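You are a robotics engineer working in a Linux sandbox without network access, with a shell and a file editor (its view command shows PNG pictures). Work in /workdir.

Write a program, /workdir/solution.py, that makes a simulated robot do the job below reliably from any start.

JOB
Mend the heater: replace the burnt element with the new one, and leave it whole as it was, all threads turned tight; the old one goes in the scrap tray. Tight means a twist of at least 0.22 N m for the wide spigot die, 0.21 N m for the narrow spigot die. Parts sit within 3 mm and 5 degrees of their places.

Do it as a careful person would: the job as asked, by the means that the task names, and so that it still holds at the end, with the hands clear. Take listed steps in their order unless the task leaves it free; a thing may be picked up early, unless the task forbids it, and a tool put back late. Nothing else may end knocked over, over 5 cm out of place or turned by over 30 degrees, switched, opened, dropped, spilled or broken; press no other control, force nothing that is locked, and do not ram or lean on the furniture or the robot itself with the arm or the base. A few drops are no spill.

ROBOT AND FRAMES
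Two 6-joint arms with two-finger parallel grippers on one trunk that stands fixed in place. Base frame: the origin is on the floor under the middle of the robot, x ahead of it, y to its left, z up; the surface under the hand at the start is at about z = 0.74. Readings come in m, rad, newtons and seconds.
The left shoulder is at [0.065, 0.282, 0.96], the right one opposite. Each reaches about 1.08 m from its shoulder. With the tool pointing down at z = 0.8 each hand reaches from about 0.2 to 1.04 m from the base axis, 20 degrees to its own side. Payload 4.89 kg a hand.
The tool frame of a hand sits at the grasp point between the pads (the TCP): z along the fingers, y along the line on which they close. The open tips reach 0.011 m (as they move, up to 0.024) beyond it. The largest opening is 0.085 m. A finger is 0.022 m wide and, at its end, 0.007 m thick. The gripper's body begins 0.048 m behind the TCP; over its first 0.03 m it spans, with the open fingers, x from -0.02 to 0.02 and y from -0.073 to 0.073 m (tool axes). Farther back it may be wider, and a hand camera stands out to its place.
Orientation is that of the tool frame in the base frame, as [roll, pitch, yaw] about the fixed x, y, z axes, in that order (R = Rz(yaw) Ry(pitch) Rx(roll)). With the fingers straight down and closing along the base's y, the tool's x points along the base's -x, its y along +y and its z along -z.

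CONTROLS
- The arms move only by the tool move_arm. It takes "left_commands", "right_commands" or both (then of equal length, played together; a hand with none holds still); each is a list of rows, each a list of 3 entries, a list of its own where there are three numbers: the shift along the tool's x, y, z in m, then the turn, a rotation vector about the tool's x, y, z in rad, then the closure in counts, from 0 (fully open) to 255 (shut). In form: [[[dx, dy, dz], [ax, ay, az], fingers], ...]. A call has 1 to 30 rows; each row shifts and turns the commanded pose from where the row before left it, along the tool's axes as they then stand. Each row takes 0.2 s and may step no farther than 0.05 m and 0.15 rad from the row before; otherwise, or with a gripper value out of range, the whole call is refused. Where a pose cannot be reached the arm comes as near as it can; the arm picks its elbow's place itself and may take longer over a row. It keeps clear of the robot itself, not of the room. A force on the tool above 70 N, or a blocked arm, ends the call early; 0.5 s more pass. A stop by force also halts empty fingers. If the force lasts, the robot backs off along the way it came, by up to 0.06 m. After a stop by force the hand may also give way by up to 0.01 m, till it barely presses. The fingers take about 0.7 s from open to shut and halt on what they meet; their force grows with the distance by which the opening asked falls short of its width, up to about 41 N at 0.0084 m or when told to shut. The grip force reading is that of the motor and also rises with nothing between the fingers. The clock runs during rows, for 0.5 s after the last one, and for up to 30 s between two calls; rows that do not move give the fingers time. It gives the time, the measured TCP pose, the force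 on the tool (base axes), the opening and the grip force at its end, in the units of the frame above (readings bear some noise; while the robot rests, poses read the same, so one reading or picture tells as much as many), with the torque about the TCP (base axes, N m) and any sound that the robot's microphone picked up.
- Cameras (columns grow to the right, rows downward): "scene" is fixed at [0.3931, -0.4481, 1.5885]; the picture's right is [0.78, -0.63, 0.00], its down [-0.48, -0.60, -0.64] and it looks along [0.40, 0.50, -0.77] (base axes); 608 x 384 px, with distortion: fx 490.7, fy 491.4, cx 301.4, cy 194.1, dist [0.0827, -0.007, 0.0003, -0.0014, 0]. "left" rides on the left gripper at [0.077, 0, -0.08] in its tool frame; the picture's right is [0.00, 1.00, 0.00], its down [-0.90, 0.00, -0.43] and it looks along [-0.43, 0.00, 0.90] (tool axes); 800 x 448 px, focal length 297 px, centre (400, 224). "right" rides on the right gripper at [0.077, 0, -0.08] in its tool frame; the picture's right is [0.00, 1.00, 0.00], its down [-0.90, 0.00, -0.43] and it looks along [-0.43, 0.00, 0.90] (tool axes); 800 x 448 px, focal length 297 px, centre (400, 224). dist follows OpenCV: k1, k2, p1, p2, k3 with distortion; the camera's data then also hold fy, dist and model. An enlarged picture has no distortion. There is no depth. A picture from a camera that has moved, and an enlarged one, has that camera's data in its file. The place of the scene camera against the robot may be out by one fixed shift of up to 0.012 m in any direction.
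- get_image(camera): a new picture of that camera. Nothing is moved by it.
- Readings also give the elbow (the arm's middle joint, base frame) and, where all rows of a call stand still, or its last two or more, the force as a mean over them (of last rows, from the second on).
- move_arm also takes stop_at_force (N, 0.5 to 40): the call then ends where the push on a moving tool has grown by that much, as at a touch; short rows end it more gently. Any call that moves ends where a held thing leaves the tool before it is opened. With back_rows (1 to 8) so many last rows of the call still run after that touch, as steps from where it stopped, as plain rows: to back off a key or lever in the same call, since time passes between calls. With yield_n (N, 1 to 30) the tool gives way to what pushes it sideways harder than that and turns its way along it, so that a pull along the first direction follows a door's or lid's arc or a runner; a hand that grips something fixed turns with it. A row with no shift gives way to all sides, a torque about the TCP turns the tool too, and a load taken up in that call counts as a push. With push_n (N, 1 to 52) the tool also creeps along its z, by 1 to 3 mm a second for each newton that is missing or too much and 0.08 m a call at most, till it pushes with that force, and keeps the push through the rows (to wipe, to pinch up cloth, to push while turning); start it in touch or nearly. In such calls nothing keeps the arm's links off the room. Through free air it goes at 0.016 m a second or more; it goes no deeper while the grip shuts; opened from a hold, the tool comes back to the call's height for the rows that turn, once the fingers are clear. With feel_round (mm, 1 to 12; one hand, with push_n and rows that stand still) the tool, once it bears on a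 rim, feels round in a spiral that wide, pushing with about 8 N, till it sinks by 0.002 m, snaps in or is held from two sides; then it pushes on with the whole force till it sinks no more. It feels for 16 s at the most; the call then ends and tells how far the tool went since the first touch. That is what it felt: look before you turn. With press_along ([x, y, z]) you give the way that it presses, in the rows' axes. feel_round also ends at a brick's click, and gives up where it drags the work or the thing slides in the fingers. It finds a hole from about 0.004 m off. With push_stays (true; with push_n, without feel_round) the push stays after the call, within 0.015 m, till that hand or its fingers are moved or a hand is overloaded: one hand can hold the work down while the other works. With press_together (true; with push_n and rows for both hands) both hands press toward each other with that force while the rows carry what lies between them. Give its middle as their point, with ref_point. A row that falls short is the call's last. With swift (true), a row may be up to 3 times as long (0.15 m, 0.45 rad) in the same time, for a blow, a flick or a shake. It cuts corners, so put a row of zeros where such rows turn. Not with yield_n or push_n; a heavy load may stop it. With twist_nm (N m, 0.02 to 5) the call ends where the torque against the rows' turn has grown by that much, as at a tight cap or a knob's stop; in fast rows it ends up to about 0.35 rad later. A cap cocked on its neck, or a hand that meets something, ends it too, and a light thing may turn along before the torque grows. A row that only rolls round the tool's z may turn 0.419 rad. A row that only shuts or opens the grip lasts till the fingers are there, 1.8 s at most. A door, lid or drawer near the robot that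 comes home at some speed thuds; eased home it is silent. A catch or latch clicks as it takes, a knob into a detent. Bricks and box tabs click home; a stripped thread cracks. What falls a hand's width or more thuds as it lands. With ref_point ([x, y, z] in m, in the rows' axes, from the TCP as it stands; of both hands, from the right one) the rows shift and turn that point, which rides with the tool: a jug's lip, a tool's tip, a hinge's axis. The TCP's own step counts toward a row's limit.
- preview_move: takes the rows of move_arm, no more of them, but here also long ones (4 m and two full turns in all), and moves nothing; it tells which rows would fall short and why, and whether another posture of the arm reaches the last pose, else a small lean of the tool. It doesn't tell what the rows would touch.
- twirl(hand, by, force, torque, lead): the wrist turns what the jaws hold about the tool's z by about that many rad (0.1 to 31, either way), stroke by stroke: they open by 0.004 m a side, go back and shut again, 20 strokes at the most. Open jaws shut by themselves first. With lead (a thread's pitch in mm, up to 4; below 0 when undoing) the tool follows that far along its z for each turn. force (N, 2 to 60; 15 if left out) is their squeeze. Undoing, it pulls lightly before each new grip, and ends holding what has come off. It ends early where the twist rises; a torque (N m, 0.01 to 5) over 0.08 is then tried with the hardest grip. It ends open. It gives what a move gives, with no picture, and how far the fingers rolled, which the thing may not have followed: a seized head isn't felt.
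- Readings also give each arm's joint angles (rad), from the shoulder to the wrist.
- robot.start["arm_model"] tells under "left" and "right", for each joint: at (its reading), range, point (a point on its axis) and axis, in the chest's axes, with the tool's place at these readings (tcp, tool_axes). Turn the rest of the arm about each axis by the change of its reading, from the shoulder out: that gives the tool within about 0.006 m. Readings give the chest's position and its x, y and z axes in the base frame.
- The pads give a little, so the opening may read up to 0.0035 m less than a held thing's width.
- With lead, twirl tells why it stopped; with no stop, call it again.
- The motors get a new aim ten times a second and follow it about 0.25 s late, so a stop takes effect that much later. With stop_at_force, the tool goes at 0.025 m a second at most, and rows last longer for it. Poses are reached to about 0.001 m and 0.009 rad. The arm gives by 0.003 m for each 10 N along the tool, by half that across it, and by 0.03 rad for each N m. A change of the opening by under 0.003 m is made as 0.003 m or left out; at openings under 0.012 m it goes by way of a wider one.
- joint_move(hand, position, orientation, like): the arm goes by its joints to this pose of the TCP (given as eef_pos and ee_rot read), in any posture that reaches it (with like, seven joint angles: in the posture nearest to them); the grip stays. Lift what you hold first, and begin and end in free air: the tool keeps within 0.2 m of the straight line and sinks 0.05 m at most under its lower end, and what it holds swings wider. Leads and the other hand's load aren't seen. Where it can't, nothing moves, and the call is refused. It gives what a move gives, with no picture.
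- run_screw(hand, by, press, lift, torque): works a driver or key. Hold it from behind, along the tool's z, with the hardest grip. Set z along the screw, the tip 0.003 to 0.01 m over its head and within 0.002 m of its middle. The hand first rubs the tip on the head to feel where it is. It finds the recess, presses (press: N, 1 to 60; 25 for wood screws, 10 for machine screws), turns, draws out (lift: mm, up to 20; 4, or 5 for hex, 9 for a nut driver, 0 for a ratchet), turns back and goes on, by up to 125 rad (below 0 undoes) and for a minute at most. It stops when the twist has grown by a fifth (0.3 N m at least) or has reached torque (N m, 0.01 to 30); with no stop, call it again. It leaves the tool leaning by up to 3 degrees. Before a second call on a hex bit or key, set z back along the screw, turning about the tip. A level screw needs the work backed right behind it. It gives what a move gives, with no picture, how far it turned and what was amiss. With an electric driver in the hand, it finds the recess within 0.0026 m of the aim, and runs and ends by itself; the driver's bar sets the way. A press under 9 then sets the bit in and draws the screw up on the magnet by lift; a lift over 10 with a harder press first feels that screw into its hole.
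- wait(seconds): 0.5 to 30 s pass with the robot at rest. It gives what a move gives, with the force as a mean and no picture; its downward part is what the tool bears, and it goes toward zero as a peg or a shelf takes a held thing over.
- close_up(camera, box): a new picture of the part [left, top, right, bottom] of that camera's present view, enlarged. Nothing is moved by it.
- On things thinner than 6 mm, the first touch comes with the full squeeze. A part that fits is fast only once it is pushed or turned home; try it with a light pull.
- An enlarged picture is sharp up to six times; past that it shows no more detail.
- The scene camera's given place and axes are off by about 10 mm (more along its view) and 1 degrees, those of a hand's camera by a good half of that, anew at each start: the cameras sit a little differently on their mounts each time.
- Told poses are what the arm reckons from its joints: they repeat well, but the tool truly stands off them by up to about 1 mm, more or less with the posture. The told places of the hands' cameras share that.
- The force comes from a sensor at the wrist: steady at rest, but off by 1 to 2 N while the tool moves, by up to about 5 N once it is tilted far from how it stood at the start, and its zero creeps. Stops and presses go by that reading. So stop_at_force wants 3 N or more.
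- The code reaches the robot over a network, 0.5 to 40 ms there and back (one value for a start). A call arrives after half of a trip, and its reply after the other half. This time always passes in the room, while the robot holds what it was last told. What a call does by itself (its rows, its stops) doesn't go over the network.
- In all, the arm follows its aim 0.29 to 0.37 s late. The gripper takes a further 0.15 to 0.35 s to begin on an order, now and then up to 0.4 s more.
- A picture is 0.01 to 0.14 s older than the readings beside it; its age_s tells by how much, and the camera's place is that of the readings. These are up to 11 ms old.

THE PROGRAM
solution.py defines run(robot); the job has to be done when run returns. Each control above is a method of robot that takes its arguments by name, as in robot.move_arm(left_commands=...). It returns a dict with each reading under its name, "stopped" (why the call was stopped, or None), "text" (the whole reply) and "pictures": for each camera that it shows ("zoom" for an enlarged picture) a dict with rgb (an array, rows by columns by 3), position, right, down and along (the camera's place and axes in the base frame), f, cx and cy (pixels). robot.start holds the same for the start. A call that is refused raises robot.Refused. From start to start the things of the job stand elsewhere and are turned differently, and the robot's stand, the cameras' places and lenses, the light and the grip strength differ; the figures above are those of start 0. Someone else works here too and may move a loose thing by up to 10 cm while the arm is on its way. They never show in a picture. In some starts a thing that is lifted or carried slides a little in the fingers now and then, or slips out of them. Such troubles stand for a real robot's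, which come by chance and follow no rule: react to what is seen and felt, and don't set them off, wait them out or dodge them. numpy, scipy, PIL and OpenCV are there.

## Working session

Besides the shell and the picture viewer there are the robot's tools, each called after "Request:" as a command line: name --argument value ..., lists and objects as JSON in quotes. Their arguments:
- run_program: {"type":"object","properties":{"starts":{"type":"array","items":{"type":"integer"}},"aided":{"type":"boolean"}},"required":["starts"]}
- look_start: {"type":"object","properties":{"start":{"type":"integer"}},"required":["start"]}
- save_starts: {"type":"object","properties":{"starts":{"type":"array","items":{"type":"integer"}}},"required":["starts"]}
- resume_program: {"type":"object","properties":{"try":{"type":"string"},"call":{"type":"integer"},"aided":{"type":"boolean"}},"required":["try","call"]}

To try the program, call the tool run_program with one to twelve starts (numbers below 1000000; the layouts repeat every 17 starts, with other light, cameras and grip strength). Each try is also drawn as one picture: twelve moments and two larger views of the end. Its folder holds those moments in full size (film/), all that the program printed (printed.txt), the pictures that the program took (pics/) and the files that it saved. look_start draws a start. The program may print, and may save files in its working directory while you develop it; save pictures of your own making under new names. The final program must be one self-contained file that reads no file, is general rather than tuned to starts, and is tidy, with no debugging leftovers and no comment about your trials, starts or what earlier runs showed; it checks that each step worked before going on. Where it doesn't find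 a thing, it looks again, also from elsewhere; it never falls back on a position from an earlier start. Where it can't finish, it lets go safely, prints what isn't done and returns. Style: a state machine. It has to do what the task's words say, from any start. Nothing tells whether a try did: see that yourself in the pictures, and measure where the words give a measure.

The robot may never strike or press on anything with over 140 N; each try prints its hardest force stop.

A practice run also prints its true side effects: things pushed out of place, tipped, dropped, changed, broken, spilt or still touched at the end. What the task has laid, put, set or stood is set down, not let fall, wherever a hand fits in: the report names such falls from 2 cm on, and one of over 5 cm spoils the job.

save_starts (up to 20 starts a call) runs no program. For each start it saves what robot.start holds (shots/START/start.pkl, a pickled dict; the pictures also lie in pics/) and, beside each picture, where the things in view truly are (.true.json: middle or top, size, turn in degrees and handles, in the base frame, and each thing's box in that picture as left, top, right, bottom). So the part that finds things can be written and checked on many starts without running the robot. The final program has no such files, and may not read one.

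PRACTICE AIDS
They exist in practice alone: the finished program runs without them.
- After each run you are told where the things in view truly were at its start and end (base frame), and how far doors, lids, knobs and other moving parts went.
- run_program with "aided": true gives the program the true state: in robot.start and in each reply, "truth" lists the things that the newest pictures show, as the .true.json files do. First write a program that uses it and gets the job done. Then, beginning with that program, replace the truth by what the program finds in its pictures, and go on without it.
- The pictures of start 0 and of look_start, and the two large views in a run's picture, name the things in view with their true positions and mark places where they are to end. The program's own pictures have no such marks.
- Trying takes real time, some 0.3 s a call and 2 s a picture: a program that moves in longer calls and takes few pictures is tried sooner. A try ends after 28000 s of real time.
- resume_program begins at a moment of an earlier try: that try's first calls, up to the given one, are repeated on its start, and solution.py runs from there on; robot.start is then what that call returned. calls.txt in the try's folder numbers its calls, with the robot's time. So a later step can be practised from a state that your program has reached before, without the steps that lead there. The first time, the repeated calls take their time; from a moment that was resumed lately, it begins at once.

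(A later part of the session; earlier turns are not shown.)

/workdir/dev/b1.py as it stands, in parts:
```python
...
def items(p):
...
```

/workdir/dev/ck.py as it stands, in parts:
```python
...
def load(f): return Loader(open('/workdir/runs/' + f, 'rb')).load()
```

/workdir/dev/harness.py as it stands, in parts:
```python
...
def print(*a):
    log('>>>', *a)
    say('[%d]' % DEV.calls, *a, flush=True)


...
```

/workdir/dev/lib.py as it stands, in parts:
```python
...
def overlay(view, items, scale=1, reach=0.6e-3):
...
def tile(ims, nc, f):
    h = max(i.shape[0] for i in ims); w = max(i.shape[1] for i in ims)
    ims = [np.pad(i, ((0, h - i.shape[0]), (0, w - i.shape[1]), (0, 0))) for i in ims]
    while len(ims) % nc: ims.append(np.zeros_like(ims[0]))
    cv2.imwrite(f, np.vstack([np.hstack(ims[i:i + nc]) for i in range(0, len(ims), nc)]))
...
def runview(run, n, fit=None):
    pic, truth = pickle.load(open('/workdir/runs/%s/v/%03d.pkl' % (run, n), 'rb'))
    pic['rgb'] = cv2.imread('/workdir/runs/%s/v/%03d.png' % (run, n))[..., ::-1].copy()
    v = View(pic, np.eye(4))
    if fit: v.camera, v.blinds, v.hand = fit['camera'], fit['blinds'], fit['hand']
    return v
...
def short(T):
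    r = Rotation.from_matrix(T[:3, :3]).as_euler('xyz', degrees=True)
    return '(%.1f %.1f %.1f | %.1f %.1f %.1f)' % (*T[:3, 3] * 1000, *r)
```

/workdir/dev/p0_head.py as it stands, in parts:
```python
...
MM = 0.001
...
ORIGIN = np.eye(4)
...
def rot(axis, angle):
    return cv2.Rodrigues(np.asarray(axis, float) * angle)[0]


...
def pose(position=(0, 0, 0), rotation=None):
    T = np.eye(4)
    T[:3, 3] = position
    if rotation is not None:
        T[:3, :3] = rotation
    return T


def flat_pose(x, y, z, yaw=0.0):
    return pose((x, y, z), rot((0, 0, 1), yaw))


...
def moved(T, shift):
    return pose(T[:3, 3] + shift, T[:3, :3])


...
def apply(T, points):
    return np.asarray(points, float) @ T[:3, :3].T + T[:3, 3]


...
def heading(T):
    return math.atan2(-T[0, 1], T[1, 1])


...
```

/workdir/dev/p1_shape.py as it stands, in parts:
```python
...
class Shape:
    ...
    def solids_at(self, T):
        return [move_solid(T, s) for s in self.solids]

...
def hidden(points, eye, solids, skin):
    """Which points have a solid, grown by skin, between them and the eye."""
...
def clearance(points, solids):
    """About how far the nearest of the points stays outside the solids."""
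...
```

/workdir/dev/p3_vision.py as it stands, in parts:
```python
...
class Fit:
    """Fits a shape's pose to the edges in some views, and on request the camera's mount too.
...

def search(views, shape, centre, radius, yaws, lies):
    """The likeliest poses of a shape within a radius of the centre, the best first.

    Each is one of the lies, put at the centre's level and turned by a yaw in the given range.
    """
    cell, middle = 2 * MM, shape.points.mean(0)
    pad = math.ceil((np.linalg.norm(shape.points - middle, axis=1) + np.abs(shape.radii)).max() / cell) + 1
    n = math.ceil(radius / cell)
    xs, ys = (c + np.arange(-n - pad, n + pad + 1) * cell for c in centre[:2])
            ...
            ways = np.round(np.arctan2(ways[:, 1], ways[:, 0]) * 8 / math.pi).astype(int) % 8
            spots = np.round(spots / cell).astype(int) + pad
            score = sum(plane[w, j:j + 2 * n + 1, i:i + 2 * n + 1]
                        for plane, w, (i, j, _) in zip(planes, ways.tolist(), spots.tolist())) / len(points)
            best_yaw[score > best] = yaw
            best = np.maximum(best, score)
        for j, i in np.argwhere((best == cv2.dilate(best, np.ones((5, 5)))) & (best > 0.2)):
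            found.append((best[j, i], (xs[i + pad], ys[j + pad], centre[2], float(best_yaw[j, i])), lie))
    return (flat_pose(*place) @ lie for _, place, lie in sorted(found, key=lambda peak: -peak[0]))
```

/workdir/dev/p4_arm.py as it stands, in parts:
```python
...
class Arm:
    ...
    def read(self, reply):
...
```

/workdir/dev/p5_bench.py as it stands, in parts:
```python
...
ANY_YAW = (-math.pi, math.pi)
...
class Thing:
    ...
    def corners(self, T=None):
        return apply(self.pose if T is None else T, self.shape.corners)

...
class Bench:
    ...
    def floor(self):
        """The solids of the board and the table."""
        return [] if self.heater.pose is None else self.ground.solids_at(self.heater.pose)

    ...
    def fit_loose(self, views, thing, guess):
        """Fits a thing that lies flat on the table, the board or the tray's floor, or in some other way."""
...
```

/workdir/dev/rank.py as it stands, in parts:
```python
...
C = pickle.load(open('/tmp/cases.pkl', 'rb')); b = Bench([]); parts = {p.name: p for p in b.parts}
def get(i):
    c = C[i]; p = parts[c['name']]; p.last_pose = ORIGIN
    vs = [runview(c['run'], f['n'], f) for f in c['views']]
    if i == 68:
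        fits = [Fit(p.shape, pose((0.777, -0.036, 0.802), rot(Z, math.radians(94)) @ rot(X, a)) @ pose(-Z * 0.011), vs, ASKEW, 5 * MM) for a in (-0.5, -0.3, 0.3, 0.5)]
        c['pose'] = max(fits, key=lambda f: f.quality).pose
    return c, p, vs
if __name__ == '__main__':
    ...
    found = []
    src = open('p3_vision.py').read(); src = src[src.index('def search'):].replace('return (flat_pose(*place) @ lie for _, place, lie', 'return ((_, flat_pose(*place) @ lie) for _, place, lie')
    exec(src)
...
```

```bash
cd /workdir/dev; cat p4_arm.py; cat p0_head.py | sed -n 1,102p
```

```text
# ---------------------------------------------------------------- an arm

def lean_and_yaw(T):
    """Splits a tool's orientation into its lean from straight down and its yaw before leaning."""
    lean = swing(-Z, T[:3, 2])
    return lean, heading(rot(lean, -1) @ T[:3, :3] @ DOWN)


def even_steps(count):
    """Fractions of a way, with a soft start and end, no step of which exceeds 1 / count."""
    speeds = np.ones(max(1, math.ceil(count))) if count <= 1 else np.r_[0.5, np.ones(math.ceil(count - 1)), 0.5]
    return np.cumsum(speeds) / speeds.sum()


class Arm:
    def __init__(self, robot, side):
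        self.robot, self.side = robot, side
        start, model = robot.start, robot.start["arm_model"][side]
        chest = pose(start["chest position"], np.array(start["chest axes"]).T)
        self.home = np.array(model["at"])
        self.limits = np.array(model["range"])
        self.pivots = apply(chest, model["point"])
        self.axes = np.array(model["axis"]) @ chest[:3, :3].T
        self.home_tool = chest @ pose(model["tcp"], np.array(model["tool_axes"]).T)
        self.wrist_sense = np.sign(self.axes[-1] @ self.home_tool[:3, 2])
        self.rest = pose((0.52, math.copysign(0.36, self.pivots[0, 1]), 1.03), DOWN)
        self.has_heard_snap = False
        self.read(start)
        self.closure = 0
        self.first_picture = start["pictures"][side]
        self.mount = inverse(self.tool) @ camera_pose(self.first_picture)
        self.mount_error = ORIGIN
        self.heater_level = None
        self.held = None
        self.grip = None

    def read(self, reply):
        def get(name):
            return np.array(reply[f"{self.side}_{name}"], float)

        self.tool = pose(get("eef_pos"), Rotation.from_euler("xyz", get("ee_rot")).as_matrix())
        self.force, self.torque = get("contact_force"), get("ft_torque")
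        self.gap, self.wrist = float(get("finger_gap")), get("joint angles")[-1]
        self.has_heard_snap |= "snap" in reply["text"].partition("heard:")[2].partition("\n")[0]
        self.text = reply["text"]  #DEV

    @property
    def position(self):
        return self.tool[:3, 3]

    @property
    def is_shut(self):
        return self.gap < 6 * MM

    @property
    def has_lost_part(self):
        return self.held is not None and self.is_shut

    # -- reach

    def chain(self, joints):
        """The tool's pose at these joint angles, with a point on each joint's axis and the axes."""
        T, pivots, axes = ORIGIN, [], []
        for pivot, axis, angle in zip(self.pivots, self.axes, joints - self.home):
            pivots.append(apply(T, pivot))
            axes.append(T[:3, :3] @ axis)
            T = T @ turned(ORIGIN, rot(axis, angle), pivot)
        return T @ self.home_tool, np.array(pivots), np.array(axes)

    def joints_for(self, goal):
        """The joint angles for a tool pose, or None where it is out of comfortable reach."""
        joints = self.home.copy()
        for _ in range(40):
            T, pivots, axes = self.chain(joints)
            miss = np.r_[goal[:3, 3] - T[:3, 3], rotvec(goal[:3, :3] @ T[:3, :3].T)]
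            if np.linalg.norm(miss) < 1e-4:
                joints[-1] = wrap(joints[-1])
                spare = np.minimum(joints - self.limits[:, 0], self.limits[:, 1] - joints)
                return joints if (spare[self.axes.any(1)] > 0.11).all() else None
            J = np.c_[np.cross(axes, T[:3, 3] - pivots), axes].T
            step = J.T @ np.linalg.solve(J @ J.T + 1e-5 * np.eye(6), miss)
            joints += step / max(1.0, np.abs(step[:-1]).max() / 0.4)
        return None

    def reaches(self, goal, solids=()):
        """Whether the tool can have this pose while elbow and wrist keep off the solids."""
        joints = self.joints_for(goal)
        return joints is not None and clearance(self.chain(joints)[1][-4:-1], solids) > 0.085

    def way_to(self, start, goal, wrist, wrist_then):
        """The poses between two poses as a function of the fraction, and the angle turned."""
        (lean, yaw), (lean_then, yaw_then) = lean_and_yaw(start), lean_and_yaw(goal)
        by_wrist = -self.wrist_sense * (wrist_then - wrist)
        turn = by_wrist + wrap(yaw_then - yaw - by_wrist)

        def between(s):
            R = rot(lean + s * (lean_then - lean), 1) @ facing_down(yaw + s * turn)
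            return pose(start[:3, 3] + s * (goal[:3, 3] - start[:3, 3]), R)

        return between, abs(turn) + np.linalg.norm(lean_then - lean)

    def path_through(self, stops):
        """Poses a row apart from the tool's pose through the stops, or None if one is out of reach."""
        step, turn_step = (0.025, 0.12) if self.held else (0.045, 0.145)
        path, wrist = [self.tool], self.wrist
        for stop in stops:
            joints = self.joints_for(stop)
            if joints is None:
                return None
            between, angle = self.way_to(path[-1], stop, wrist, joints[-1])
            count = max(distance(path[-1], stop) / step, angle / turn_step)
            if count > 0.01:
                path += [between(s) for s in even_steps(count)]
            wrist = joints[-1]
        return path

    def body(self, gap=None):
        return hand_shape(round((self.gap if gap is None else gap) / MM))

    def outline(self):
        """Points of the hand and of what it holds, in the tool frame."""
        points = self.body().points[::2]
        if self.held:
            points = np.vstack([points, apply(self.grip, self.held.outline)])
        return points

    # -- moves

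    def send(self, steps, **options):
        """Plays rows, given as 6-vectors. Returns whether the robot ended them early."""
        rows = [[[float(v) for v in s[:3]], [float(v) for v in s[3:]], self.closure] for s in steps]
        for first in range(0, len(rows), 30):
            reply = self.robot.move_arm(**{f"{self.side}_commands": rows[first:first + 30]}, **options)
            self.read(reply)
            if self.has_lost_part:
                raise Trouble(f"the {self.held.name} has slipped out of the fingers")
            if reply["stopped"]:
                return True
        return False

    def wait(self):
        self.read(self.robot.wait(seconds=1))

    def follow(self, path):
        if self.send([offset(a, b) for a, b in zip(path, path[1:])] + [np.zeros(6)]):
            raise Trouble(f"the {self.side} hand was stopped on its way")
        if distance(self.tool, path[-1]) > 0.012:
            raise Trouble(f"the {self.side} hand has not arrived")

    def line_to(self, goal, step):
        """Rows for a short straight way."""
        miss = offset(self.tool, goal)
        count = max(np.linalg.norm(miss[:3]) / step, np.linalg.norm(miss[3:]) / (4 * step))
        path = [self.tool] + [self.tool @ nudge(miss * s) for s in even_steps(count)]
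        return [offset(a, b) for a, b in zip(path, path[1:])]

    def settle(self, goal):
        """Brings the tool exactly to a pose close by."""
        for _ in range(3):
            miss = offset(self.tool, goal)
            if np.linalg.norm(miss[:3]) < 0.25 * MM and np.linalg.norm(miss[3:]) < 0.003:
                return
            self.send(self.line_to(goal, 0.012))

    def shift(self, vector, step=0.012, **options):
        count = max(1, math.ceil(np.linalg.norm(vector) / step))
        return self.send([np.r_[self.tool[:3, :3].T @ vector / count, 0, 0, 0]] * count, **options)

    def approach(self, point, slowly):
        """Moves the tool to a point, the last stretch slowly. Returns whether it met something."""
        way = (point - self.position) @ self.tool[:3, :3]
        length = np.linalg.norm(way)
        slowly = min(slowly, length)
        steps = []
        for stretch, step in ((length - slowly, 4.5 * MM), (slowly, 1.2 * MM)):
            count = math.ceil(stretch / step)
            steps += [np.r_[unit(way) * stretch / count, 0, 0, 0] for _ in range(count)]
        return self.send(steps, stop_at_force=4)

    def lower(self, height, slowly):
        return self.approach(np.array([*self.position[:2], height]), slowly)

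    def bear_down(self, force, zero):
        """Presses down step by step, till the force is reached or something snaps home."""
        for _ in range(14):
            missing = force - (self.force[2] - zero)
            if missing < 1.5 or self.has_heard_snap:
                break
            self.shift(-Z * min(missing * 0.45 * MM, 4 * MM), step=2 * MM)

    def feel_round(self):
        """Lets a part that bears on a rim feel round for its hole and sink in."""
        down = [float(v) for v in -self.tool[2, :3]]
        self.send([np.zeros(6)] * 3, push_n=8, feel_round=3, press_along=down)

    def room_to_roll(self, direction):
        """How far the wrist can still roll about the tool's z in this direction."""
        return self.limits[-1, 1] - 0.1 - direction * self.wrist_sense * self.wrist

    def roll(self, angle, pitch=0.0, step=0.41, **options):
        count = max(1, math.ceil(abs(angle) / step))
        return self.send([np.array([0, 0, pitch / (2 * math.pi), 0, 0, 1]) * angle / count] * count, **options)

    def set_gap(self, gap):
        closure = round(float(np.interp(gap, GAPS, CLOSURES)))
        if closure != self.closure:
            self.closure = closure
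            self.send([np.zeros(6)])

    def let_go(self, gap):
        self.held = None
        self.set_gap(gap)

    # -- pictures

    def picture(self, points=None):
        """A view of the hand's camera; with points, enlarged to show just them."""
        if points is None:
            picture = self.robot.get_image(camera=self.side)["pictures"][self.side]
        else:
            picture = self.robot.close_up(camera=self.side, box=self.frame_for(points))["pictures"]["zoom"]
        return self.view_of(picture)

    def view_of(self, picture):
        return View(picture, self.mount_error, self.body().solids_at(self.tool)[:6])

    def frame_for(self, points):
        plain = self.first_picture
        size = np.array(plain["rgb"].shape[1::-1], float)
        local = apply(inverse(self.tool @ self.mount @ self.mount_error), points)
        pixels = local[:, :2] / np.maximum(local[:, 2:], 0.02) * plain["f"] + (plain["cx"], plain["cy"])
        low, high = np.clip(pixels.min(0), 0, size), np.clip(pixels.max(0), 0, size)
        frame = size * np.clip(((high - low + 36) / size).max(), 0.25, 1.0)
        corner = np.clip((low + high - frame) / 2, 0, size - frame)
        return [round(v) for v in (*corner, *(corner + frame))]
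import collections
import contextlib
import copy
import enum
import functools
import itertools
import math

import cv2
import numpy as np
from scipy.optimize import least_squares
from scipy.spatial.transform import Rotation

MM = 0.001
X, Y, Z = np.eye(3)
ORIGIN = np.eye(4)
DOWN = np.diag([-1.0, 1.0, -1.0])

# The gripper: closure counts, the openings they give, and the fingertips' reach beyond the tool point.
CLOSURES = (255, 200, 160, 140, 120, 100, 80, 40, 0)
GAPS = np.array([0, 18.5, 31.2, 38.5, 45.1, 52.4, 58.3, 72.4, 85.1]) * MM
TIP_REACHES = np.array([24.2, 24.1, 23.6, 22.8, 21.7, 20.4, 19.4, 15.5, 10.9]) * MM
FINGER_HALF_WIDTH = 11 * MM


class Trouble(Exception):
    """A step has not worked."""


# ---------------------------------------------------------------- poses

def rot(axis, angle):
    return cv2.Rodrigues(np.asarray(axis, float) * angle)[0]


def rotvec(R):
    return Rotation.from_matrix(R).as_rotvec()


def pose(position=(0, 0, 0), rotation=None):
    T = np.eye(4)
    T[:3, 3] = position
    if rotation is not None:
        T[:3, :3] = rotation
    return T


def flat_pose(x, y, z, yaw=0.0):
    return pose((x, y, z), rot((0, 0, 1), yaw))


def facing_down(yaw):
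    return rot(Z, yaw) @ DOWN


def nudge(step):
    """The pose for a 6-vector of shift and rotation vector."""
    return pose(step[:3], rot(step[3:], 1))


def offset(A, B):
    """The 6-vector that takes pose A to pose B, in A's axes."""
    D = inverse(A) @ B
    return np.r_[D[:3, 3], rotvec(D[:3, :3])]


def inverse(T):
    return pose(-T[:3, :3].T @ T[:3, 3], T[:3, :3].T)


def moved(T, shift):
    return pose(T[:3, 3] + shift, T[:3, :3])


def turned(T, rotation, centre):
    return pose(centre + rotation @ (T[:3, 3] - centre), rotation @ T[:3, :3])


def apply(T, points):
    return np.asarray(points, float) @ T[:3, :3].T + T[:3, 3]


def distance(A, B):
    return np.linalg.norm(A[:3, 3] - B[:3, 3])


def heading(T):
    return math.atan2(-T[0, 1], T[1, 1])


def swing(a, b):
    """The rotation vector that takes direction a to direction b the shortest way."""
    axis = np.cross(a, b)
    return unit(axis) * math.atan2(np.linalg.norm(axis), a @ b)


def wrap(angle):
    return (angle + math.pi) % (2 * math.pi) - math.pi


def unit(v):
    return v / np.maximum(np.linalg.norm(v, axis=-1, keepdims=True), 1e-12)
```

```bash
cd /workdir/dev; cat lib.py; cat p2_parts.py | sed -n 1,142p; cat chaos.py; cat harness.py
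```

```text
import glob, pickle, os, sys
for _f in sorted(glob.glob('/workdir/dev/p[0-9]_*.py')): exec(compile(open(_f).read(), _f, 'exec'))
note_fit = note = note_calibration = note_state = lambda *a: None
np.set_printoptions(precision=4, suppress=True, linewidth=160)
def loadpic(f): return pickle.load(open(f, 'rb'))['pic']
def overlay(view, items, scale=1, reach=0.6e-3):
    im = cv2.resize(view.rgb[..., ::-1], None, fx=scale, fy=scale, interpolation=cv2.INTER_CUBIC).copy()
    for shape, T in items:
        e = Edges(view, shape, T, reach)
        for i in range(e.count):
            ok = e.strength[i] > 0.3 and abs(e.found[i]) < 0.7 + view.tolerance * e.scale[i]
            p = ((e.pixels[i] + 0.5) * scale - 0.5) * 8
            cv2.circle(im, (int(p[0]), int(p[1])), 9, (0, 255, 0) if ok else (0, 0, 255), -1, cv2.LINE_AA, 3)
    return im
def rectify(view, T, z, x0, x1, y0, y1, res, grid=5):
    xs = np.arange(x0, x1, res); ys = np.arange(y1, y0, -res)
    P = np.stack([*np.meshgrid(xs, ys), np.full((len(ys), len(xs)), z)], -1) * MM
    im = view.sample(view.project(apply(T, P)), view.rgb)[..., ::-1].copy()
    if grid:
        for x in range(int(math.ceil(x0 / grid)) * grid, int(x1), grid):
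            for y in range(int(math.ceil(y0 / grid)) * grid, int(y1), grid):
                cv2.circle(im, (round((x - x0) / res), round((y1 - y) / res)), 1, (0, 0, 255) if x % 10 == 0 and y % 10 == 0 else (255, 0, 0), -1)
            if x % 10 == 0: cv2.putText(im, str(x), (round((x - x0) / res) - 10, 12), 0, 0.4, (0, 255, 255), 1)
        for y in range(int(math.ceil(y0 / 10)) * 10, int(y1), 10): cv2.putText(im, str(y), (0, round((y1 - y) / res) + 4), 0, 0.4, (0, 255, 255), 1)
    return im
def tile(ims, nc, f):
    h = max(i.shape[0] for i in ims); w = max(i.shape[1] for i in ims)
    ims = [np.pad(i, ((0, h - i.shape[0]), (0, w - i.shape[1]), (0, 0))) for i in ims]
    while len(ims) % nc: ims.append(np.zeros_like(ims[0]))
    cv2.imwrite(f, np.vstack([np.hstack(ims[i:i + nc]) for i in range(0, len(ims), nc)]))
def fingers_old(T, gap):
    s = Shape(); h = gap / 2 / MM
    for k in (1, -1):
        for y0, y1, z0, z1, w in ((h, h + 8, -20, 24, 11), (h + 4, h + 24, -45, 2, 14), (h + 4, 75, -90, -20, 20)):
            s.prism(box(-w, w, min(k * y0, k * y1), max(k * y0, k * y1)), z0, z1)
    return [move_solid(T, p) for p in s.solids]
def report(shape, items):
    """mean signed miss (mm, along image normal) per edge label"""
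    acc = {}
    for view, T in items:
        e = Edges(view, shape, T, 1.0e-3)
        if not e.count: continue
        lab = np.array(shape.labels)[e.keep]
        J = np.stack([((view.project(apply(T, e.local + d * 1e-4)) - e.pixels) * e.normals).sum(1) / 0.1 for d in np.eye(3)], 1)
        for l in set(lab):
            m = (lab == l) & (e.strength > 0.3)
            if m.sum() >= 3:
                j = J[m].mean(0); k = np.abs(j[:2]).argmax()
                acc.setdefault(l, []).append('%s%+.1f(%d%%)' % ('xy'[k], np.median(e.found[m] / J[m, k]), 100 * m.sum() / (lab == l).sum()))
    L = np.array(shape.labels)
    for l in sorted(acc):
        p = shape.points[L == l] * 1000
        if np.linalg.norm(p[0] - p[-1]) > 2.5 * np.linalg.norm(p[0] - p[1]): print(l, p[0].round(0), p[-1].round(0), shape.radii[L == l][0] * 1000 or '', ' '.join(acc[l]))

SHAPES = {'wide die': lambda: die_shape(19.55), 'narrow die': lambda: die_shape(14.55), 'heat shield': shield_shape, 'flat plate': plate_shape,
          'burnt element': element_shape, 'new element': element_shape, 'scrap tray': tray_shape, 'leaflet': leaflet_shape}
def runview(run, n, fit=None):
    pic, truth = pickle.load(open('/workdir/runs/%s/v/%03d.pkl' % (run, n), 'rb'))
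    pic['rgb'] = cv2.imread('/workdir/runs/%s/v/%03d.png' % (run, n))[..., ::-1].copy()
    v = View(pic, np.eye(4))
    if fit: v.camera, v.blinds, v.hand = fit['camera'], fit['blinds'], fit['hand']
    return v
def runfits(run, n=None, name=None):
    return [f for f in pickle.load(open('/workdir/runs/%s/fits.pkl' % run, 'rb')) if n in (None, f['n']) and name in (None, f['name'])]
def shape_of(f):
    if f['shape']:
        s = Shape(); s.__dict__.update(f['shape']); return s
    return SHAPES[f['name']]()
def short(T):
    r = Rotation.from_matrix(T[:3, :3]).as_euler('xyz', degrees=True)
    return '(%.1f %.1f %.1f | %.1f %.1f %.1f)' % (*T[:3, 3] * 1000, *r)


# The heater's frame: x towards its nose, z up, the origin under the wide die's stud.

STUD_PITCH = 66
PLATE_SIDE = [(-51.6, 26), (78, 21.3), (92, 15.6), (97.6, 8.8)]


def die_shape(r):
    s = Shape()
    s.arc(0, 0, 30, r - 2)
    s.arc(0, 0, 27.7, r)
    s.arc(0, 0, 10.2, r + 1.35)
    s.arc(0, 0, 0.4, r + 1.35)
    s.arc(0, 0, 0, 4.3, step=1)
    s.line((0, 0, 13), (0, 0, 27), radius=r)
    s.line((0, 0, 0), (0, 0, 10), radius=r + 1.35)
    s.post(0, 0, r, 0, 27.7)
    s.post(0, 0, r + 1.35, 0, 10.2)
    s.post(0, 0, r - 2, 27.7, 30)
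    return s


def plate_shape():
    s = Shape()
    outline = mirrored(PLATE_SIDE)
    s.rim(outline, 9.9)
    s.rim(outline, 0.3)
    for x in (0, STUD_PITCH):
        s.arc(x, 0, 10, 4.5, step=0.8)
    s.prism(outline, 0, 10)
    return s


def shield_shape():
    s = Shape()
    length, width, height = 25.85, 27.8, 22.5
    s.rim(box(-length, length, -width, width), height)
    for y in (-width, width):
        s.line((-length, y, 0), (length, y, 0))
    for x in (-length, length):
        s.line((x, -26, 21), (x, 26, 21))
        for y in (-width, width):
            s.line((x, y, 0), (x, y, 22))
    for x, y, z in itertools.product((-19, 0, 19), range(-20, 21, 10), (21, height)):
        s.arc(x, y, z, 1.9)
    s.prism(box(-length, length, -width, width), 21, height)
    s.prism(box(-length, length, -width, -26.6), 0, 22)
    s.prism(box(-length, length, 26.6, width), 0, 22)
    return s


def element_shape():
    s = Shape()
    block, bend = box(-7.9, 7.9, -19.8, 19.8), 140
    s.rim(block, 21.8, step=1.3)
    s.rim(block, 0.2)
    for x, y in block:
        s.line((x, y, 1), (x, y, 21))
    for y in (-13, 13):
        s.line((8, y, 4), (bend, y, 4), radius=4, step=7)
        s.prism(box(8, bend + 10, y - 2.8, y + 2.8), 1.2, 6.8)
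    s.arc(bend, 0, 4, 13, -math.pi / 2, math.pi, radius=4, step=3)
    s.prism(block, 0, 22)
    s.prism(box(bend + 10.2, bend + 15.8, -8, 8), 1.2, 6.8)
    return s


def stud_shape():
    s = Shape()
    s.arc(0, 0, 34, 3, step=0.8)
    s.line((0, 0, 15), (0, 0, 32), radius=4, step=1.5)
    s.post(0, 0, 3.7, 14, 33)
    return s


def grooved_shape():
    s = Shape()
    outline = mirrored([(-56.3, 26)] + PLATE_SIDE[1:])
    s.rim(outline, 13.8, closed=False)
    s.rim(outline, 0.2, closed=False)
    tail = [(-56.3, 26), (-96, 26), (-96, -26), (-56.3, -26)]
    s.rim(tail, 5.8, closed=False)
    s.rim(tail, 0.2, closed=False)
    for r, x in ((8.1, -51.8), (17.4, -56.3)):
        s.arc(71.4, 0, 14, r, -math.pi / 2, math.pi)
        for y in (-r, r):
            s.line((x, y, 14), (71.4, y, 14), step=4)
    s.line((-51.8, -8.1, 14), (-51.8, 8.1, 14), step=1.5)
    for y in (-1, 1):
        s.line((-56.3, 17.4 * y, 14), (-56.3, 26 * y, 14), step=1.5)
    for x in (0, STUD_PITCH):
        s.join(stud_shape(), pose((x * MM, 0, 0)))
    s.prism(outline, 0, 14)
    s.prism(box(-96, -56.3, -26, 26), 0, 6)
    return s


def tray_shape():
    s = Shape()
    length, width = 104.5, 44.5
    for side in (-1, 1):
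        for z in (0.5, 24.5):
            s.line((-92, side * width, z), (92, side * width, z), step=6)
            s.line((side * length, -33, z), (side * length, 33, z), step=3)
        s.prism(box(-length, length, *sorted((side * width, side * 41))), 0, 25)
        s.prism(box(*sorted((side * length, side * 101)), -width, width), 0, 25)
    return s


def leaflet_shape():
    """A card that leans back on a stand. The origin is the middle of its foot; x points back."""
    s = Shape()
    s.line((0, -211, 0), (0, 211, 0), step=12)
    for y in (-211, 211):
        s.line((0, y, 0), (140, y, 250), step=12)
    s.join(Shape().prism([(0, 0), (193, 0), (148, 265)], -211, 211), pose(rotation=rot(X, math.pi / 2)))
    return s


@functools.lru_cache(maxsize=None)
def hand_shape(gap):
    """The gripper, its camera and the wrist in the tool frame, at an opening in whole mm."""
    s, side = Shape(), Shape()
    y, tip = gap / 2, tip_reach(gap * MM) / MM
    for half_width, outline in (
            (11, [(y, tip), (y, tip - 38), (y + 7.5, tip - 38), (y + 7.5, tip)]),
            (14, [(y + 3, tip - 24), (y + 3, tip - 58), (y + 31, tip - 58), (y + 31, tip - 46), (y + 10, tip - 24)]),
            (20, [(y + 18, tip - 45), (8, -80), (8, -100), (68, -100), (68, -84), (y + 31, tip - 48)])):
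        for corners in (outline, [(-a, b) for a, b in outline[::-1]]):
            side.block(corners, -half_width, half_width)
    s.join(side, pose(rotation=np.array([Y, Z, X]).T))
    s.block(box(-20, 20, -42, 42), -80, -48)
    s.block(box(52, 116, -26, 26), -140, -68)
    ring = np.arange(12) * math.pi / 6
    s.block(np.c_[np.cos(ring), np.sin(ring)] * 50, -260, -80)
    return s


def tip_reach(gap):
    """How far the fingertips stand beyond the tool point."""
    return np.interp(gap, GAPS, TIP_REACHES)
# dev only: drop carried parts at random points to exercise recovery
import random
CHAOS = types.SimpleNamespace(rng=None, drops=0, p=0.35, most=3)
_follow = Arm.follow
def follow(self, path):
    if CHAOS.rng is None: CHAOS.rng = random.Random(SEED + int(self.robot.start['pictures']['left']['rgb'][::7, ::7].astype(int).sum()))
    if self.held and len(path) > 5 and CHAOS.drops < CHAOS.most and CHAOS.rng.random() < CHAOS.p:
        CHAOS.drops += 1
        steps = [offset(a, b) for a, b in zip(path, path[1:])]
        k = CHAOS.rng.randrange(1, min(6, len(steps))) if CHAOS.rng.random() < 0.5 else CHAOS.rng.randrange(1, len(steps))
        log('      CHAOS drop', self.held.name, 'at row', k, 'of', len(steps))
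        wide = round(float(np.interp(self.gap + 0.012, GAPS, CLOSURES)))
        rows = [[list(map(float, s[:3])), list(map(float, s[3:])), 255 if i < k else wide] for i, s in enumerate(steps[:k + 2])] + [[[0, 0, 0], [0, 0, 0], wide]] * 2
        held, self.held, self.closure = self.held, None, wide
        for i in range(0, len(rows), 30): self.read(self.robot.move_arm(**{self.side + '_commands': rows[i:i + 30]}))
        self.shift(Z * 0.035)
        self.held = held
        self.grip = inverse(self.tool) @ moved(self.tool @ self.grip, -Z * 0.035)
        self.set_gap(0)
    _follow(self, path)
Arm.follow = follow
SEED = 3


# ================================================================ DEV harness
import os, pickle, sys, time, types, io, traceback
np.set_printoptions(precision=4, suppress=True, linewidth=200)
DEV = types.SimpleNamespace(calls=0, t=0.0, pics=0, t0=time.time(), truth=None, fits=[], view=None, robot=None)
SPREADS = {v: k for k, v in list(globals().items()) if isinstance(v, tuple) and len(v) == 6 and k.isupper()}


LOG = open('log.txt', 'a')
say = print


def log(*a):
    say(*a, file=LOG, flush=True)


def print(*a):
    log('>>>', *a)
    say('[%d]' % DEV.calls, *a, flush=True)


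def extra(text):
    return ' | '.join(l for l in text.split('\n') if not l.startswith(('left_', 'right_', 'chest', 'time')) and 'joints allow' not in l)[:260]


def note(tag, *a):
    log('     ', tag, *[extra(x) if isinstance(x, str) else round(float(x), 4) if isinstance(x, float) else x for x in a])


def short(T):
    r = Rotation.from_matrix(T[:3, :3]).as_euler('xyz', degrees=True)
    return '(%.1f %.1f %.1f | %.1f %.1f %.1f)' % (*T[:3, 3] * 1000, *r)


def note_fit(views, thing, guess, spread, fit):
    d = offset(guess, fit.pose) * 1000
    c = views[-1].colour(apply(fit.pose, thing.face))
    ns = [v.picture.get('n') for v in views]
    log('      fit p%s %-13s %-10s q%.2f s%.2f %s d=%s col=%s' % (','.join(map(str, ns)), thing.name, SPREADS.get(tuple(spread)), fit.quality, fit.share, short(fit.pose), d.round(1), None if c is None else c.astype(int)))
    for view in views:
        DEV.fits.append(dict(n=view.picture.get('n'), name=thing.name, guess=guess, spread=spread, pose=fit.pose, q=fit.quality, camera=view.camera, blinds=view.blinds, hand=view.hand, shape=thing.shape.__dict__ if thing.name == 'heater' else None))


def note_calibration(arm, views, heater, fit):
    log('      calibrated', arm.side, 'q%.2f' % fit.quality, short(fit.pose), (offset(np.eye(4), fit.mount_error) * 1000).round(1))
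    for v in views:
        f = Fit(heater.shape, fit.pose, [v], IN_FIXTURE, 2 * MM)
        log('        view', v.picture.get('n'), 'q%.2f' % f.quality, (offset(fit.pose, f.pose) * 1000)[[0, 1, 5]].round(2))


class Saver(pickle.Pickler):
    def persistent_id(self, o):
        if o is DEV.robot: return ('robot', '')
        if isinstance(o, enum.Enum): return ('enum', type(o).__name__ + '.' + o.name)
        if isinstance(o, (type, types.FunctionType)) and globals().get(o.__name__) is o and o.__module__ == __name__: return ('name', o.__name__)


class Loader(pickle.Unpickler):
    def persistent_load(self, p):
        return DEV.robot if p[0] == 'robot' else eval(p[1])


def note_state(job, state):
    log('[%d t%.0f r%.0f] %s %s %s %s' % (DEV.calls, DEV.t, time.time() - DEV.t0, state.name, job.part and job.part.name, job.goal and job.goal.name, job.arm.side))
    try:
        os.makedirs('ck', exist_ok=True)
        with open('ck/%d_%s.pkl' % (DEV.calls, state.name), 'wb') as f:
            Saver(f).dump((job, state, DEV.calls, DEV.pics))
    except Exception as e:
        log('checkpoint failed', e)
    if sum(job.troubles.values()) >= 16 or max(job.troubles.values(), default=0) >= 5: raise SystemExit('too many troubles')
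    if 'on_state' in globals(): on_state(job, state)


class Spy:
    def __init__(self, robot):
        self.inner, self.start, self.Refused = robot, robot.start, robot.Refused

    def __getattr__(self, name):
        def call(**kw):
            r = getattr(self.inner, name)(**kw)
            DEV.calls += 1
            DEV.t = r.get('time_s', DEV.t)
            if name not in ('get_image', 'close_up') and (r.get('stopped') or 'heard' in r['text']):
                if 'heard' in r['text'] or not ('stop_at_force' in kw or 'twist_nm' in kw): log('      !! call', DEV.calls, extra(r['text']))
            for p in (r.get('pictures') or {}).values():
                DEV.pics += 1
                p['n'] = DEV.pics
                os.makedirs('v', exist_ok=True)
                cv2.imwrite('v/%03d.png' % DEV.pics, p['rgb'][..., ::-1])
                pickle.dump(({k: v for k, v in p.items() if k != 'rgb'}, r.get('truth')), open('v/%03d.pkl' % DEV.pics, 'wb'))
                if r.get('truth'):
                    things = r['truth']['things'] if isinstance(r['truth'], dict) else r['truth']
                    seen = DEV.truth = DEV.truth or {}
                    for t in things:
                        now = (t.get('centre'), t['yaw'], t.get('tilt'))
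                        if 'centre' in t and seen.get(t['name']) != now: log('      truth', t['name'], *now, t.get('foot_top_z'))
                        seen[t['name']] = now
            return r
        return call


def run(robot):
    DEV.robot = Spy(robot)
    try:
        if RESUME:
            job, state, DEV.calls, DEV.pics = Loader(open(RESUME, 'rb')).load()
            if 'on_resume' in globals(): state = on_resume(job, state) or state
            job.run(state)
        else:
            Job(DEV.robot).run()
    except SystemExit as e:
        log('exit', e)
    except Exception:
        print(traceback.format_exc())
    finally:
        pickle.dump(DEV.fits, open('fits.pkl', 'wb'))
        print('done: calls', DEV.calls, 'sim', DEV.t, 'real %.0f' % (time.time() - DEV.t0))
```

```bash
cd /workdir/dev; cat > /tmp/g68.py <<'E'
import sys; sys.path.insert(0,'/workdir/dev')
from rank import *
c = C[68]; p = parts[c['name']]; p.last_pose = ORIGIN
vs = [runview(c['run'], f['n'], f) for f in c['views']]
res=[]
for yaw in (74,94,114):
  for pitch in (-1.1,-0.85,-0.6,-0.3,0.3,0.6,0.85,1.1):
    for roll in (-0.3,0,0.3):
        T = pose((0.777,-0.036,0.802), rot(Z, math.radians(yaw)) @ rot(Y,pitch) @ rot(X,roll)) @ pose(-Z*0.011)
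        f = Fit(p.shape, T, vs, (6e-3,6e-3,6e-3,.2,.2,.2), 5*MM)
        res.append((f.quality, f.share, yaw,pitch,roll,f.pose))
res.sort(key=lambda r:-r[0])
for r in res[:8]: print('%.2f %.2f'%r[:2], r[2:5], short(r[5]))
pickle.dump(res[0][5], open('/tmp/true68.pkl','wb'))
E
python3 /tmp/g68.py
```

```text
0.61 1.00 (74, -1.1, -0.3) (781.4 -28.7 794.4 | -28.1 -44.0 94.1)
0.61 1.00 (74, -0.85, 0) (781.4 -28.7 794.1 | -27.9 -44.0 94.1)
0.61 1.00 (74, -0.85, -0.3) (781.4 -28.7 794.3 | -28.1 -44.0 94.2)
0.61 1.00 (94, -0.85, -0.3) (781.4 -28.7 794.4 | -28.1 -43.9 94.2)
0.59 1.00 (94, -1.1, -0.3) (781.5 -28.8 793.8 | -27.8 -44.2 94.3)
0.58 1.00 (74, -0.6, -0.3) (781.6 -28.8 793.0 | -27.2 -42.2 93.3)
0.32 1.00 (74, -0.6, 0) (782.0 -28.8 791.0 | -21.0 -40.5 88.9)
0.31 0.99 (94, -0.6, -0.3) (781.1 -28.5 792.5 | -25.7 -37.0 93.5)
```

```bash
cd /workdir/dev; python3 - <<'E'
import re
s=open('rank.py').read()
a=s.index("    if i == 68:"); b=s.index("    return c, p, vs")
s=s[:a]+"    if i == 68: c['pose'] = pickle.load(open('/tmp/true68.pkl','rb'))\n"+s[b:]
open('rank.py','w').write(s)
E
time python3 rank.py 68; python3 rank3.py 68
```

```text
68 036_start408 heat shield (781.4 -28.7 794.4 | -28.1 -44.0 94.1) 30000 48s
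68 heat shield top 0.61 [(0, 0, []), (0, 1, []), (0.25, 1, []), (0.5, 1, [])]
real	0m49.121s
user	0m49.080s
sys	0m0.177s
```

```bash
cd /workdir/dev; cat > /tmp/r68.py <<'E'
import sys; sys.path.insert(0,'/workdir/dev')
from rank import *
found,true=pickle.load(open('/tmp/found68.pkl','rb'))
c,p,vs=get(68)
tree = cKDTree(apply(true, p.shape.points))
n=0
for k,(s,T) in enumerate(found):
    if np.linalg.norm(p.corners(T).mean(0)-p.corners(true).mean(0))>0.015: continue
    pts=apply(T,p.shape.points)
    d=max(tree.query(pts[::10])[0].max(), cKDTree(pts).query(tree.data[::10])[0].max())
    if d<0.013:
        print(k, round(float(s),2), '%.1f'%(d*1000), short(T)); n+=1
        if n>12: break
print()
for k,(s,T) in enumerate(found[:15]): print(k, round(float(s),2), short(T))
src = open('p3_vision.py').read(); src = src[src.index('def search'):].replace('return (flat_pose(*place) @ lie for _, place, lie', 'return ((_, flat_pose(*place) @ lie) for _, place, lie')
exec(src)
lie=moved(rot_:=pose(rotation=rot(Z,-heading(true))@true[:3,:3]), Z*(true[2,3]-0.75))
centre=np.r_[true[:2,3],0.75]
for sel in ([0,1,2],[0],[1],[2]):
    r=next(iter(search([vs[i] for i in sel],p.shape,centre,0.05,ANY_YAW,[lie]))); print(sel, r[0], short(r[1]))
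tile([overlay(v,[(p.shape,true)],2)[200:700,500:1100] for v in vs],3,'/tmp/o.png')
E
python3 /tmp/r68.py
```

```text
1061 0.45 8.7 (780.4 -29.2 792.1 | -18.0 -36.0 93.3)
1342 0.44 8.4 (782.7 -26.5 800.5 | -36.0 -54.0 96.9)
1475 0.43 10.9 (780.2 -23.2 796.0 | -18.0 -54.0 93.3)
1964 0.41 9.8 (783.1 -29.8 788.4 | -36.0 -36.0 96.9)
1966 0.41 10.0 (783.1 -31.8 798.4 | -36.0 -36.0 96.9)
3136 0.39 10.6 (784.7 -28.5 790.5 | -36.0 -54.0 96.9)

0 0.61 (786.0 14.8 775.9 | 92.6 90.0 0.0)
1 0.61 (785.7 14.8 775.9 | 91.7 90.0 0.0)
2 0.61 (784.9 14.8 775.9 | 89.1 90.0 0.0)
3 0.61 (785.5 14.8 775.9 | 90.9 90.0 0.0)
4 0.61 (784.9 14.8 775.9 | 90.9 -90.0 0.0)
5 0.61 (785.7 14.8 775.9 | 88.3 -90.0 0.0)
6 0.61 (785.5 14.8 775.9 | 89.1 -90.0 0.0)
7 0.61 (785.2 14.8 775.9 | 90.0 90.0 0.0)
8 0.61 (785.2 14.8 775.9 | 90.0 90.0 0.0)
9 0.61 (784.6 14.8 775.9 | 88.3 90.0 0.0)
10 0.61 (785.2 14.8 775.9 | 90.0 -90.0 0.0)
11 0.61 (785.2 14.8 775.9 | 90.0 -90.0 0.0)
12 0.61 (784.6 14.8 775.9 | 91.7 -90.0 0.0)
13 0.61 (784.3 14.8 775.9 | 92.6 -90.0 0.0)
14 0.61 (780.3 10.5 771.5 | 54.0 -72.0 37.5)
[0, 1, 2] 0.4743468 (782.4 -29.1 794.4 | -28.1 -44.0 89.6)
[0] 0.47753286 (782.4 -29.1 794.4 | -28.1 -44.0 89.6)
[1] 0.49513245 (784.9 -26.1 794.4 | -28.1 -44.0 96.5)
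[2] 0.56489646 (780.9 -30.1 794.4 | -28.1 -44.0 96.5)<sys>:0: UserWarning: Gimbal lock detected. Setting third angle to zero since it is not possible to uniquely determine all angles.
```

View /tmp/o.png

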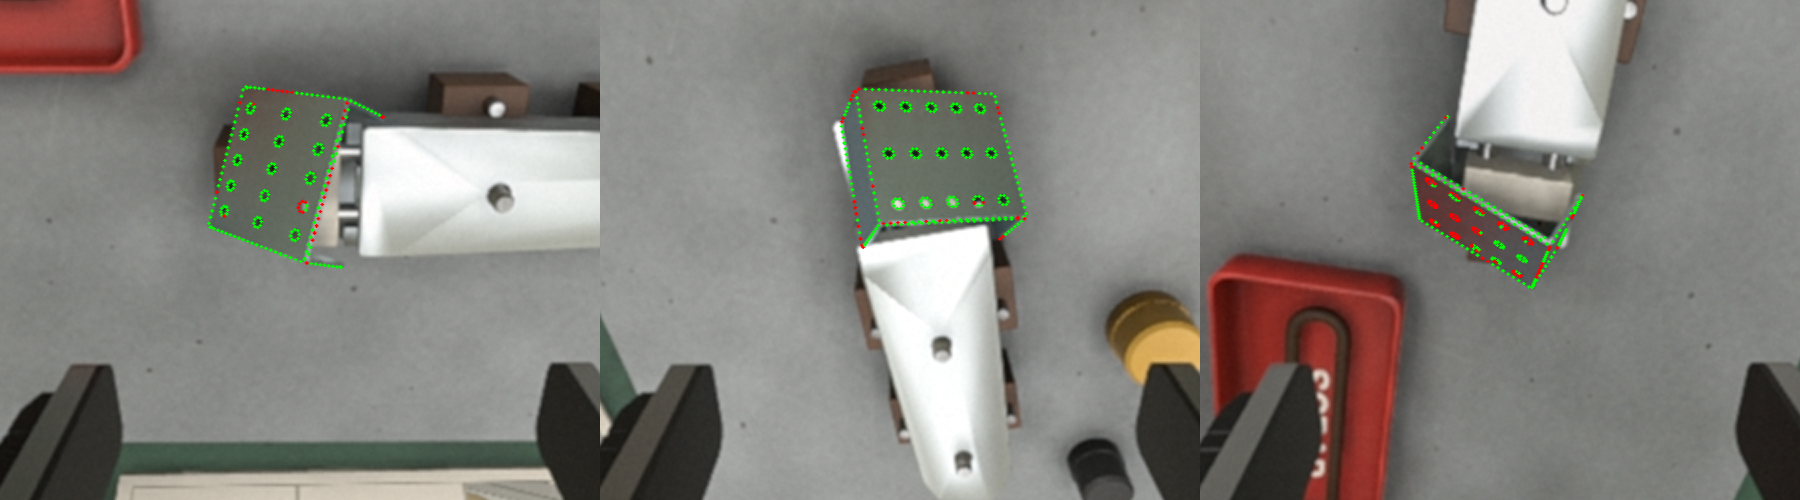

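```bash
cd /workdir/dev; cat p1_shape.py; cat ck.py; cat cases.py; ls /tmp/found*.pkl
```

```text
# ---------------------------------------------------------------- shapes

class Shape:
    """Edges, round rods and convex solids of a rigid thing. Built in mm, kept in m."""

    def __init__(self):
        self.points = np.zeros((0, 3))
        self.tangents = np.zeros((0, 3))
        self.radii = np.zeros(0)
        self.solids = []
        self.corners = np.zeros((0, 3))
        self.labels = []  #DEV

    def _add(self, points, tangents, radius=0.0):
        self.points = np.vstack([self.points, points * MM])
        self.tangents = np.vstack([self.tangents, unit(tangents)])
        self.radii = np.r_[self.radii, np.full(len(points), radius * MM)]
        self.labels += [len(set(self.labels))] * len(points)  #DEV

    def line(self, a, b, radius=0.0, step=2.5):
        """A straight edge, or with a radius the two outlines of a rod."""
        a, b = np.array(a, float), np.array(b, float)
        n = max(1, round(np.linalg.norm(b - a) / step))
        points = a + np.outer((np.arange(n) + 0.5) / n, b - a)
        for r in {radius, -radius}:
            self._add(points, np.tile(b - a, (n, 1)), r)

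    def rim(self, corners, z, closed=True, step=2.5):
        corners = [(x, y, z) for x, y in corners]
        for a, b in zip(corners, corners[1:] + corners[:closed]):
            self.line(a, b, step=step)

    def arc(self, x, y, z, r, start=0.0, sweep=2 * math.pi, radius=0.0, step=2.0):
        n = max(8, round(r * sweep / step))
        a = start + sweep * (np.arange(n) + 0.5) / n
        c, s, zero = np.cos(a), np.sin(a), np.zeros(n)
        for side in {radius, -radius}:
            self._add(np.c_[x + r * c, y + r * s, zero + z], np.c_[-s, c, zero], side)

    def prism(self, corners, low, high):
        """A convex solid over an anticlockwise outline; it hides the edges behind it."""
        a = np.array(corners, float) * MM
        d = unit(np.roll(a, -1, 0) - a)
        normals = np.c_[d[:, 1], -d[:, 0], np.zeros(len(a))]
        sides = np.c_[normals, (normals[:, :2] * a).sum(1)]
        self.solids.append(np.vstack([sides, [0, 0, 1, high * MM], [0, 0, -1, -low * MM]]))
        for z in (low, high):
            self.corners = np.vstack([self.corners, np.c_[a, np.full(len(a), z * MM)]])
        return self

    def block(self, corners, low, high):
        """A prism with all its edges."""
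        corners = [tuple(c) for c in corners]
        for z in (low, high):
            self.rim(corners, z, step=6)
        for x, y in corners:
            self.line((x, y, low), (x, y, high), step=6)
        self.prism(corners, low, high)

    def post(self, x, y, r, low, high):
        a = np.arange(16) * math.pi / 8
        self.prism(np.c_[x + r * np.cos(a), y + r * np.sin(a)], low, high)

    def join(self, other, T):
        self.points = np.vstack([self.points, apply(T, other.points)])
        self.tangents = np.vstack([self.tangents, other.tangents @ T[:3, :3].T])
        self.radii = np.r_[self.radii, other.radii]
        self.solids += other.solids_at(T)
        self.corners = np.vstack([self.corners, apply(T, other.corners)])
        self.labels += [l + 100 * (1 + max(self.labels + [-100]) // 100) for l in other.labels]  #DEV
        return self

    def solids_at(self, T):
        return [move_solid(T, s) for s in self.solids]

    def resting(self, rotation):
        """The pose with this rotation that has the shape's lowest corner at z = 0."""
        return pose(-Z * (self.corners @ rotation[2]).min(), rotation)

    def seen_from(self, eye):
        """The edge points for an eye at this place in the shape's own frame."""
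        sight = eye - self.points
        sight -= self.tangents * (sight * self.tangents).sum(1, keepdims=True)
        sine = np.abs(self.radii) / np.maximum(np.linalg.norm(sight, axis=1), 0.03)
        sight = unit(sight)
        across = np.cross(self.tangents, sight) * (self.radii * np.sqrt(1 - sine ** 2))[:, None]
        return self.points + across + sight * (np.abs(self.radii) * sine)[:, None]


def move_solid(T, planes):
    normals = planes[:, :3] @ T[:3, :3].T
    return np.c_[normals, planes[:, 3] + normals @ T[:3, 3]]


def hidden(points, eye, solids, skin):
    """Which points have a solid, grown by skin, between them and the eye."""
    out = np.zeros(len(points), bool)
    for planes in solids:
        outside = points @ planes[:, :3].T - planes[:, 3] - skin
        rate = (eye - points) @ planes[:, :3].T
        t = -outside / np.where(np.abs(rate) < 1e-9, 1e-9, rate)
        enter = np.where(rate < 0, t, 0.0).max(1).clip(0)
        leave = np.where(rate >= 0, t, 1.0).min(1).clip(None, 1)
        out |= enter < leave
    return out


def clearance(points, solids):
    """About how far the nearest of the points stays outside the solids."""
    if not solids:
        return 1.0
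    planes = np.vstack(solids)
    firsts = np.cumsum([0] + [len(s) for s in solids[:-1]])
    return np.maximum.reduceat(planes[:, :3] @ points.T - planes[:, 3:], firsts).min()


def box(x0, x1, y0, y1):
    return [(x0, y0), (x1, y0), (x1, y1), (x0, y1)]


def mirrored(half):
    """The anticlockwise outline whose left half, from tail to nose, is given."""
    return [(x, -y) for x, y in half] + half[::-1]
from lib import *
import types, enum
class R:  # stand-in robot
    class Refused(Exception): pass
class Loader(pickle.Unpickler):
    def persistent_load(self, p): return R if p[0] == 'robot' else eval(p[1])
def load(f): return Loader(open('/workdir/runs/' + f, 'rb')).load()
"""collects hunts (wide views + the pose found afterwards) into /tmp/cases.pkl"""
from lib import *
import re
names = ['wide die', 'narrow die', 'heat shield', 'flat plate', 'burnt element', 'new element']
out = []
for d in sorted(glob.glob('/workdir/runs/*/fits.pkl')):
    r = d.split('/')[-2]
    if int(r[:3]) < 17: continue
    try: fs = runfits(r)
    except Exception as e: continue
    wide = {}
    def is_wide(n):
        if n not in wide: wide[n] = n is not None and os.path.exists('/workdir/runs/%s/v/%03d.pkl' % (r, n)) and abs(pickle.load(open('/workdir/runs/%s/v/%03d.pkl' % (r, n), 'rb'))[0]['f'] - 297) < 25
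        return wide[n]
    open_ = {}
    for f in fs:
        if f['name'] not in names or f['n'] is None: continue
        if is_wide(f['n']) and f['camera'][2, 3] > 0.98:
            if f['n'] > 19: open_.setdefault(f['name'], {}).setdefault(f['n'], f)
        elif f['name'] in open_ and f['q'] > 0.55:
            vs = open_.pop(f['name']); best = max((g for g in fs if g['n'] == f['n'] and g['name'] == f['name']), key=lambda g: g['q'])
            out.append(dict(run=r, name=f['name'], views=list(vs.values())[:3], total=len(vs), pose=best['pose']))
            print(len(out) - 1, r, f['name'], list(vs)[:3], len(vs), short(best['pose']), '%.2f' % best['q'])
    for k, vs in open_.items():
        out.append(dict(run=r, name=k, views=list(vs.values())[:3], total=len(vs), pose=None)); print(len(out) - 1, r, k, list(vs)[:3], len(vs), 'NOT FOUND')
pickle.dump(out, open('/tmp/cases.pkl', 'wb'))
/tmp/found1.pkl
/tmp/found2.pkl
/tmp/found38.pkl
/tmp/found39.pkl
/tmp/found42.pkl
/tmp/found44.pkl
/tmp/found60.pkl
/tmp/found68.pkl
/tmp/found7.pkl
/tmp/found8.pkl
/tmp/found9.pkl
```

```bash
cd /workdir/dev; cat > /tmp/r68b.py <<'E'
import sys; sys.path.insert(0,'/workdir/dev')
from ck import *
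from scipy.spatial import cKDTree
import time
job,state,_,_=load('036_start408/ck/448_FIND_FALLEN.pkl'); b=job.bench; p=b.shield
C = pickle.load(open('/tmp/cases.pkl', 'rb')); c=C[68]
vs = [runview(c['run'], f['n'], f) for f in c['views']]
found,true=pickle.load(open('/tmp/found68.pkl','rb'))
tree = cKDTree(apply(true, p.shape.points))
solids=b.solids([p])+b.floor()
for name,test in dict(none=lambda T,pts:True,
    hid=lambda T,pts: hidden(pts, vs[-1].eye, vs[-1].blinds, 0).mean() < 0.5,
    hid3=lambda T,pts: hidden(pts, vs[-1].eye, vs[-1].blinds, 0).mean() < 0.3,
    pen=lambda T,pts: clearance(pts, b.solids([p,b.heater,b.leaflet])+b.floor()+b.saddles.solids_at(b.heater.pose)) > -4*MM,
    sup=lambda T,pts: clearance(pts, solids) < 6*MM).items():
    tried=[]; t0=time.time()
    for k,(s,T) in enumerate(found[:3000]):
        pts=apply(T,p.shape.points[::10])
        if any(np.linalg.norm(pts - o, axis=1).max() < 0.012 for o in tried) or not test(T,pts): continue
        tried.append(pts)
        d=max(tree.query(pts)[0].max(), cKDTree(apply(T,p.shape.points)).query(tree.data[::10])[0].max())
        if d<0.013:
            f=b.fit_loose(vs,p,T)
            print(name,len(tried),k,'%.2f'%s, f and '%.2f'%f.quality, '%.0fs'%(time.time()-t0)); break
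E
python3 /tmp/r68b.py
```

```text
none 215 1061 0.45 0.58 2s
hid 116 1061 0.45 0.58 2s
hid3 75 1061 0.45 0.58 2s
pen 103 1061 0.45 0.58 2s
sup 202 1061 0.45 0.58 1s
```

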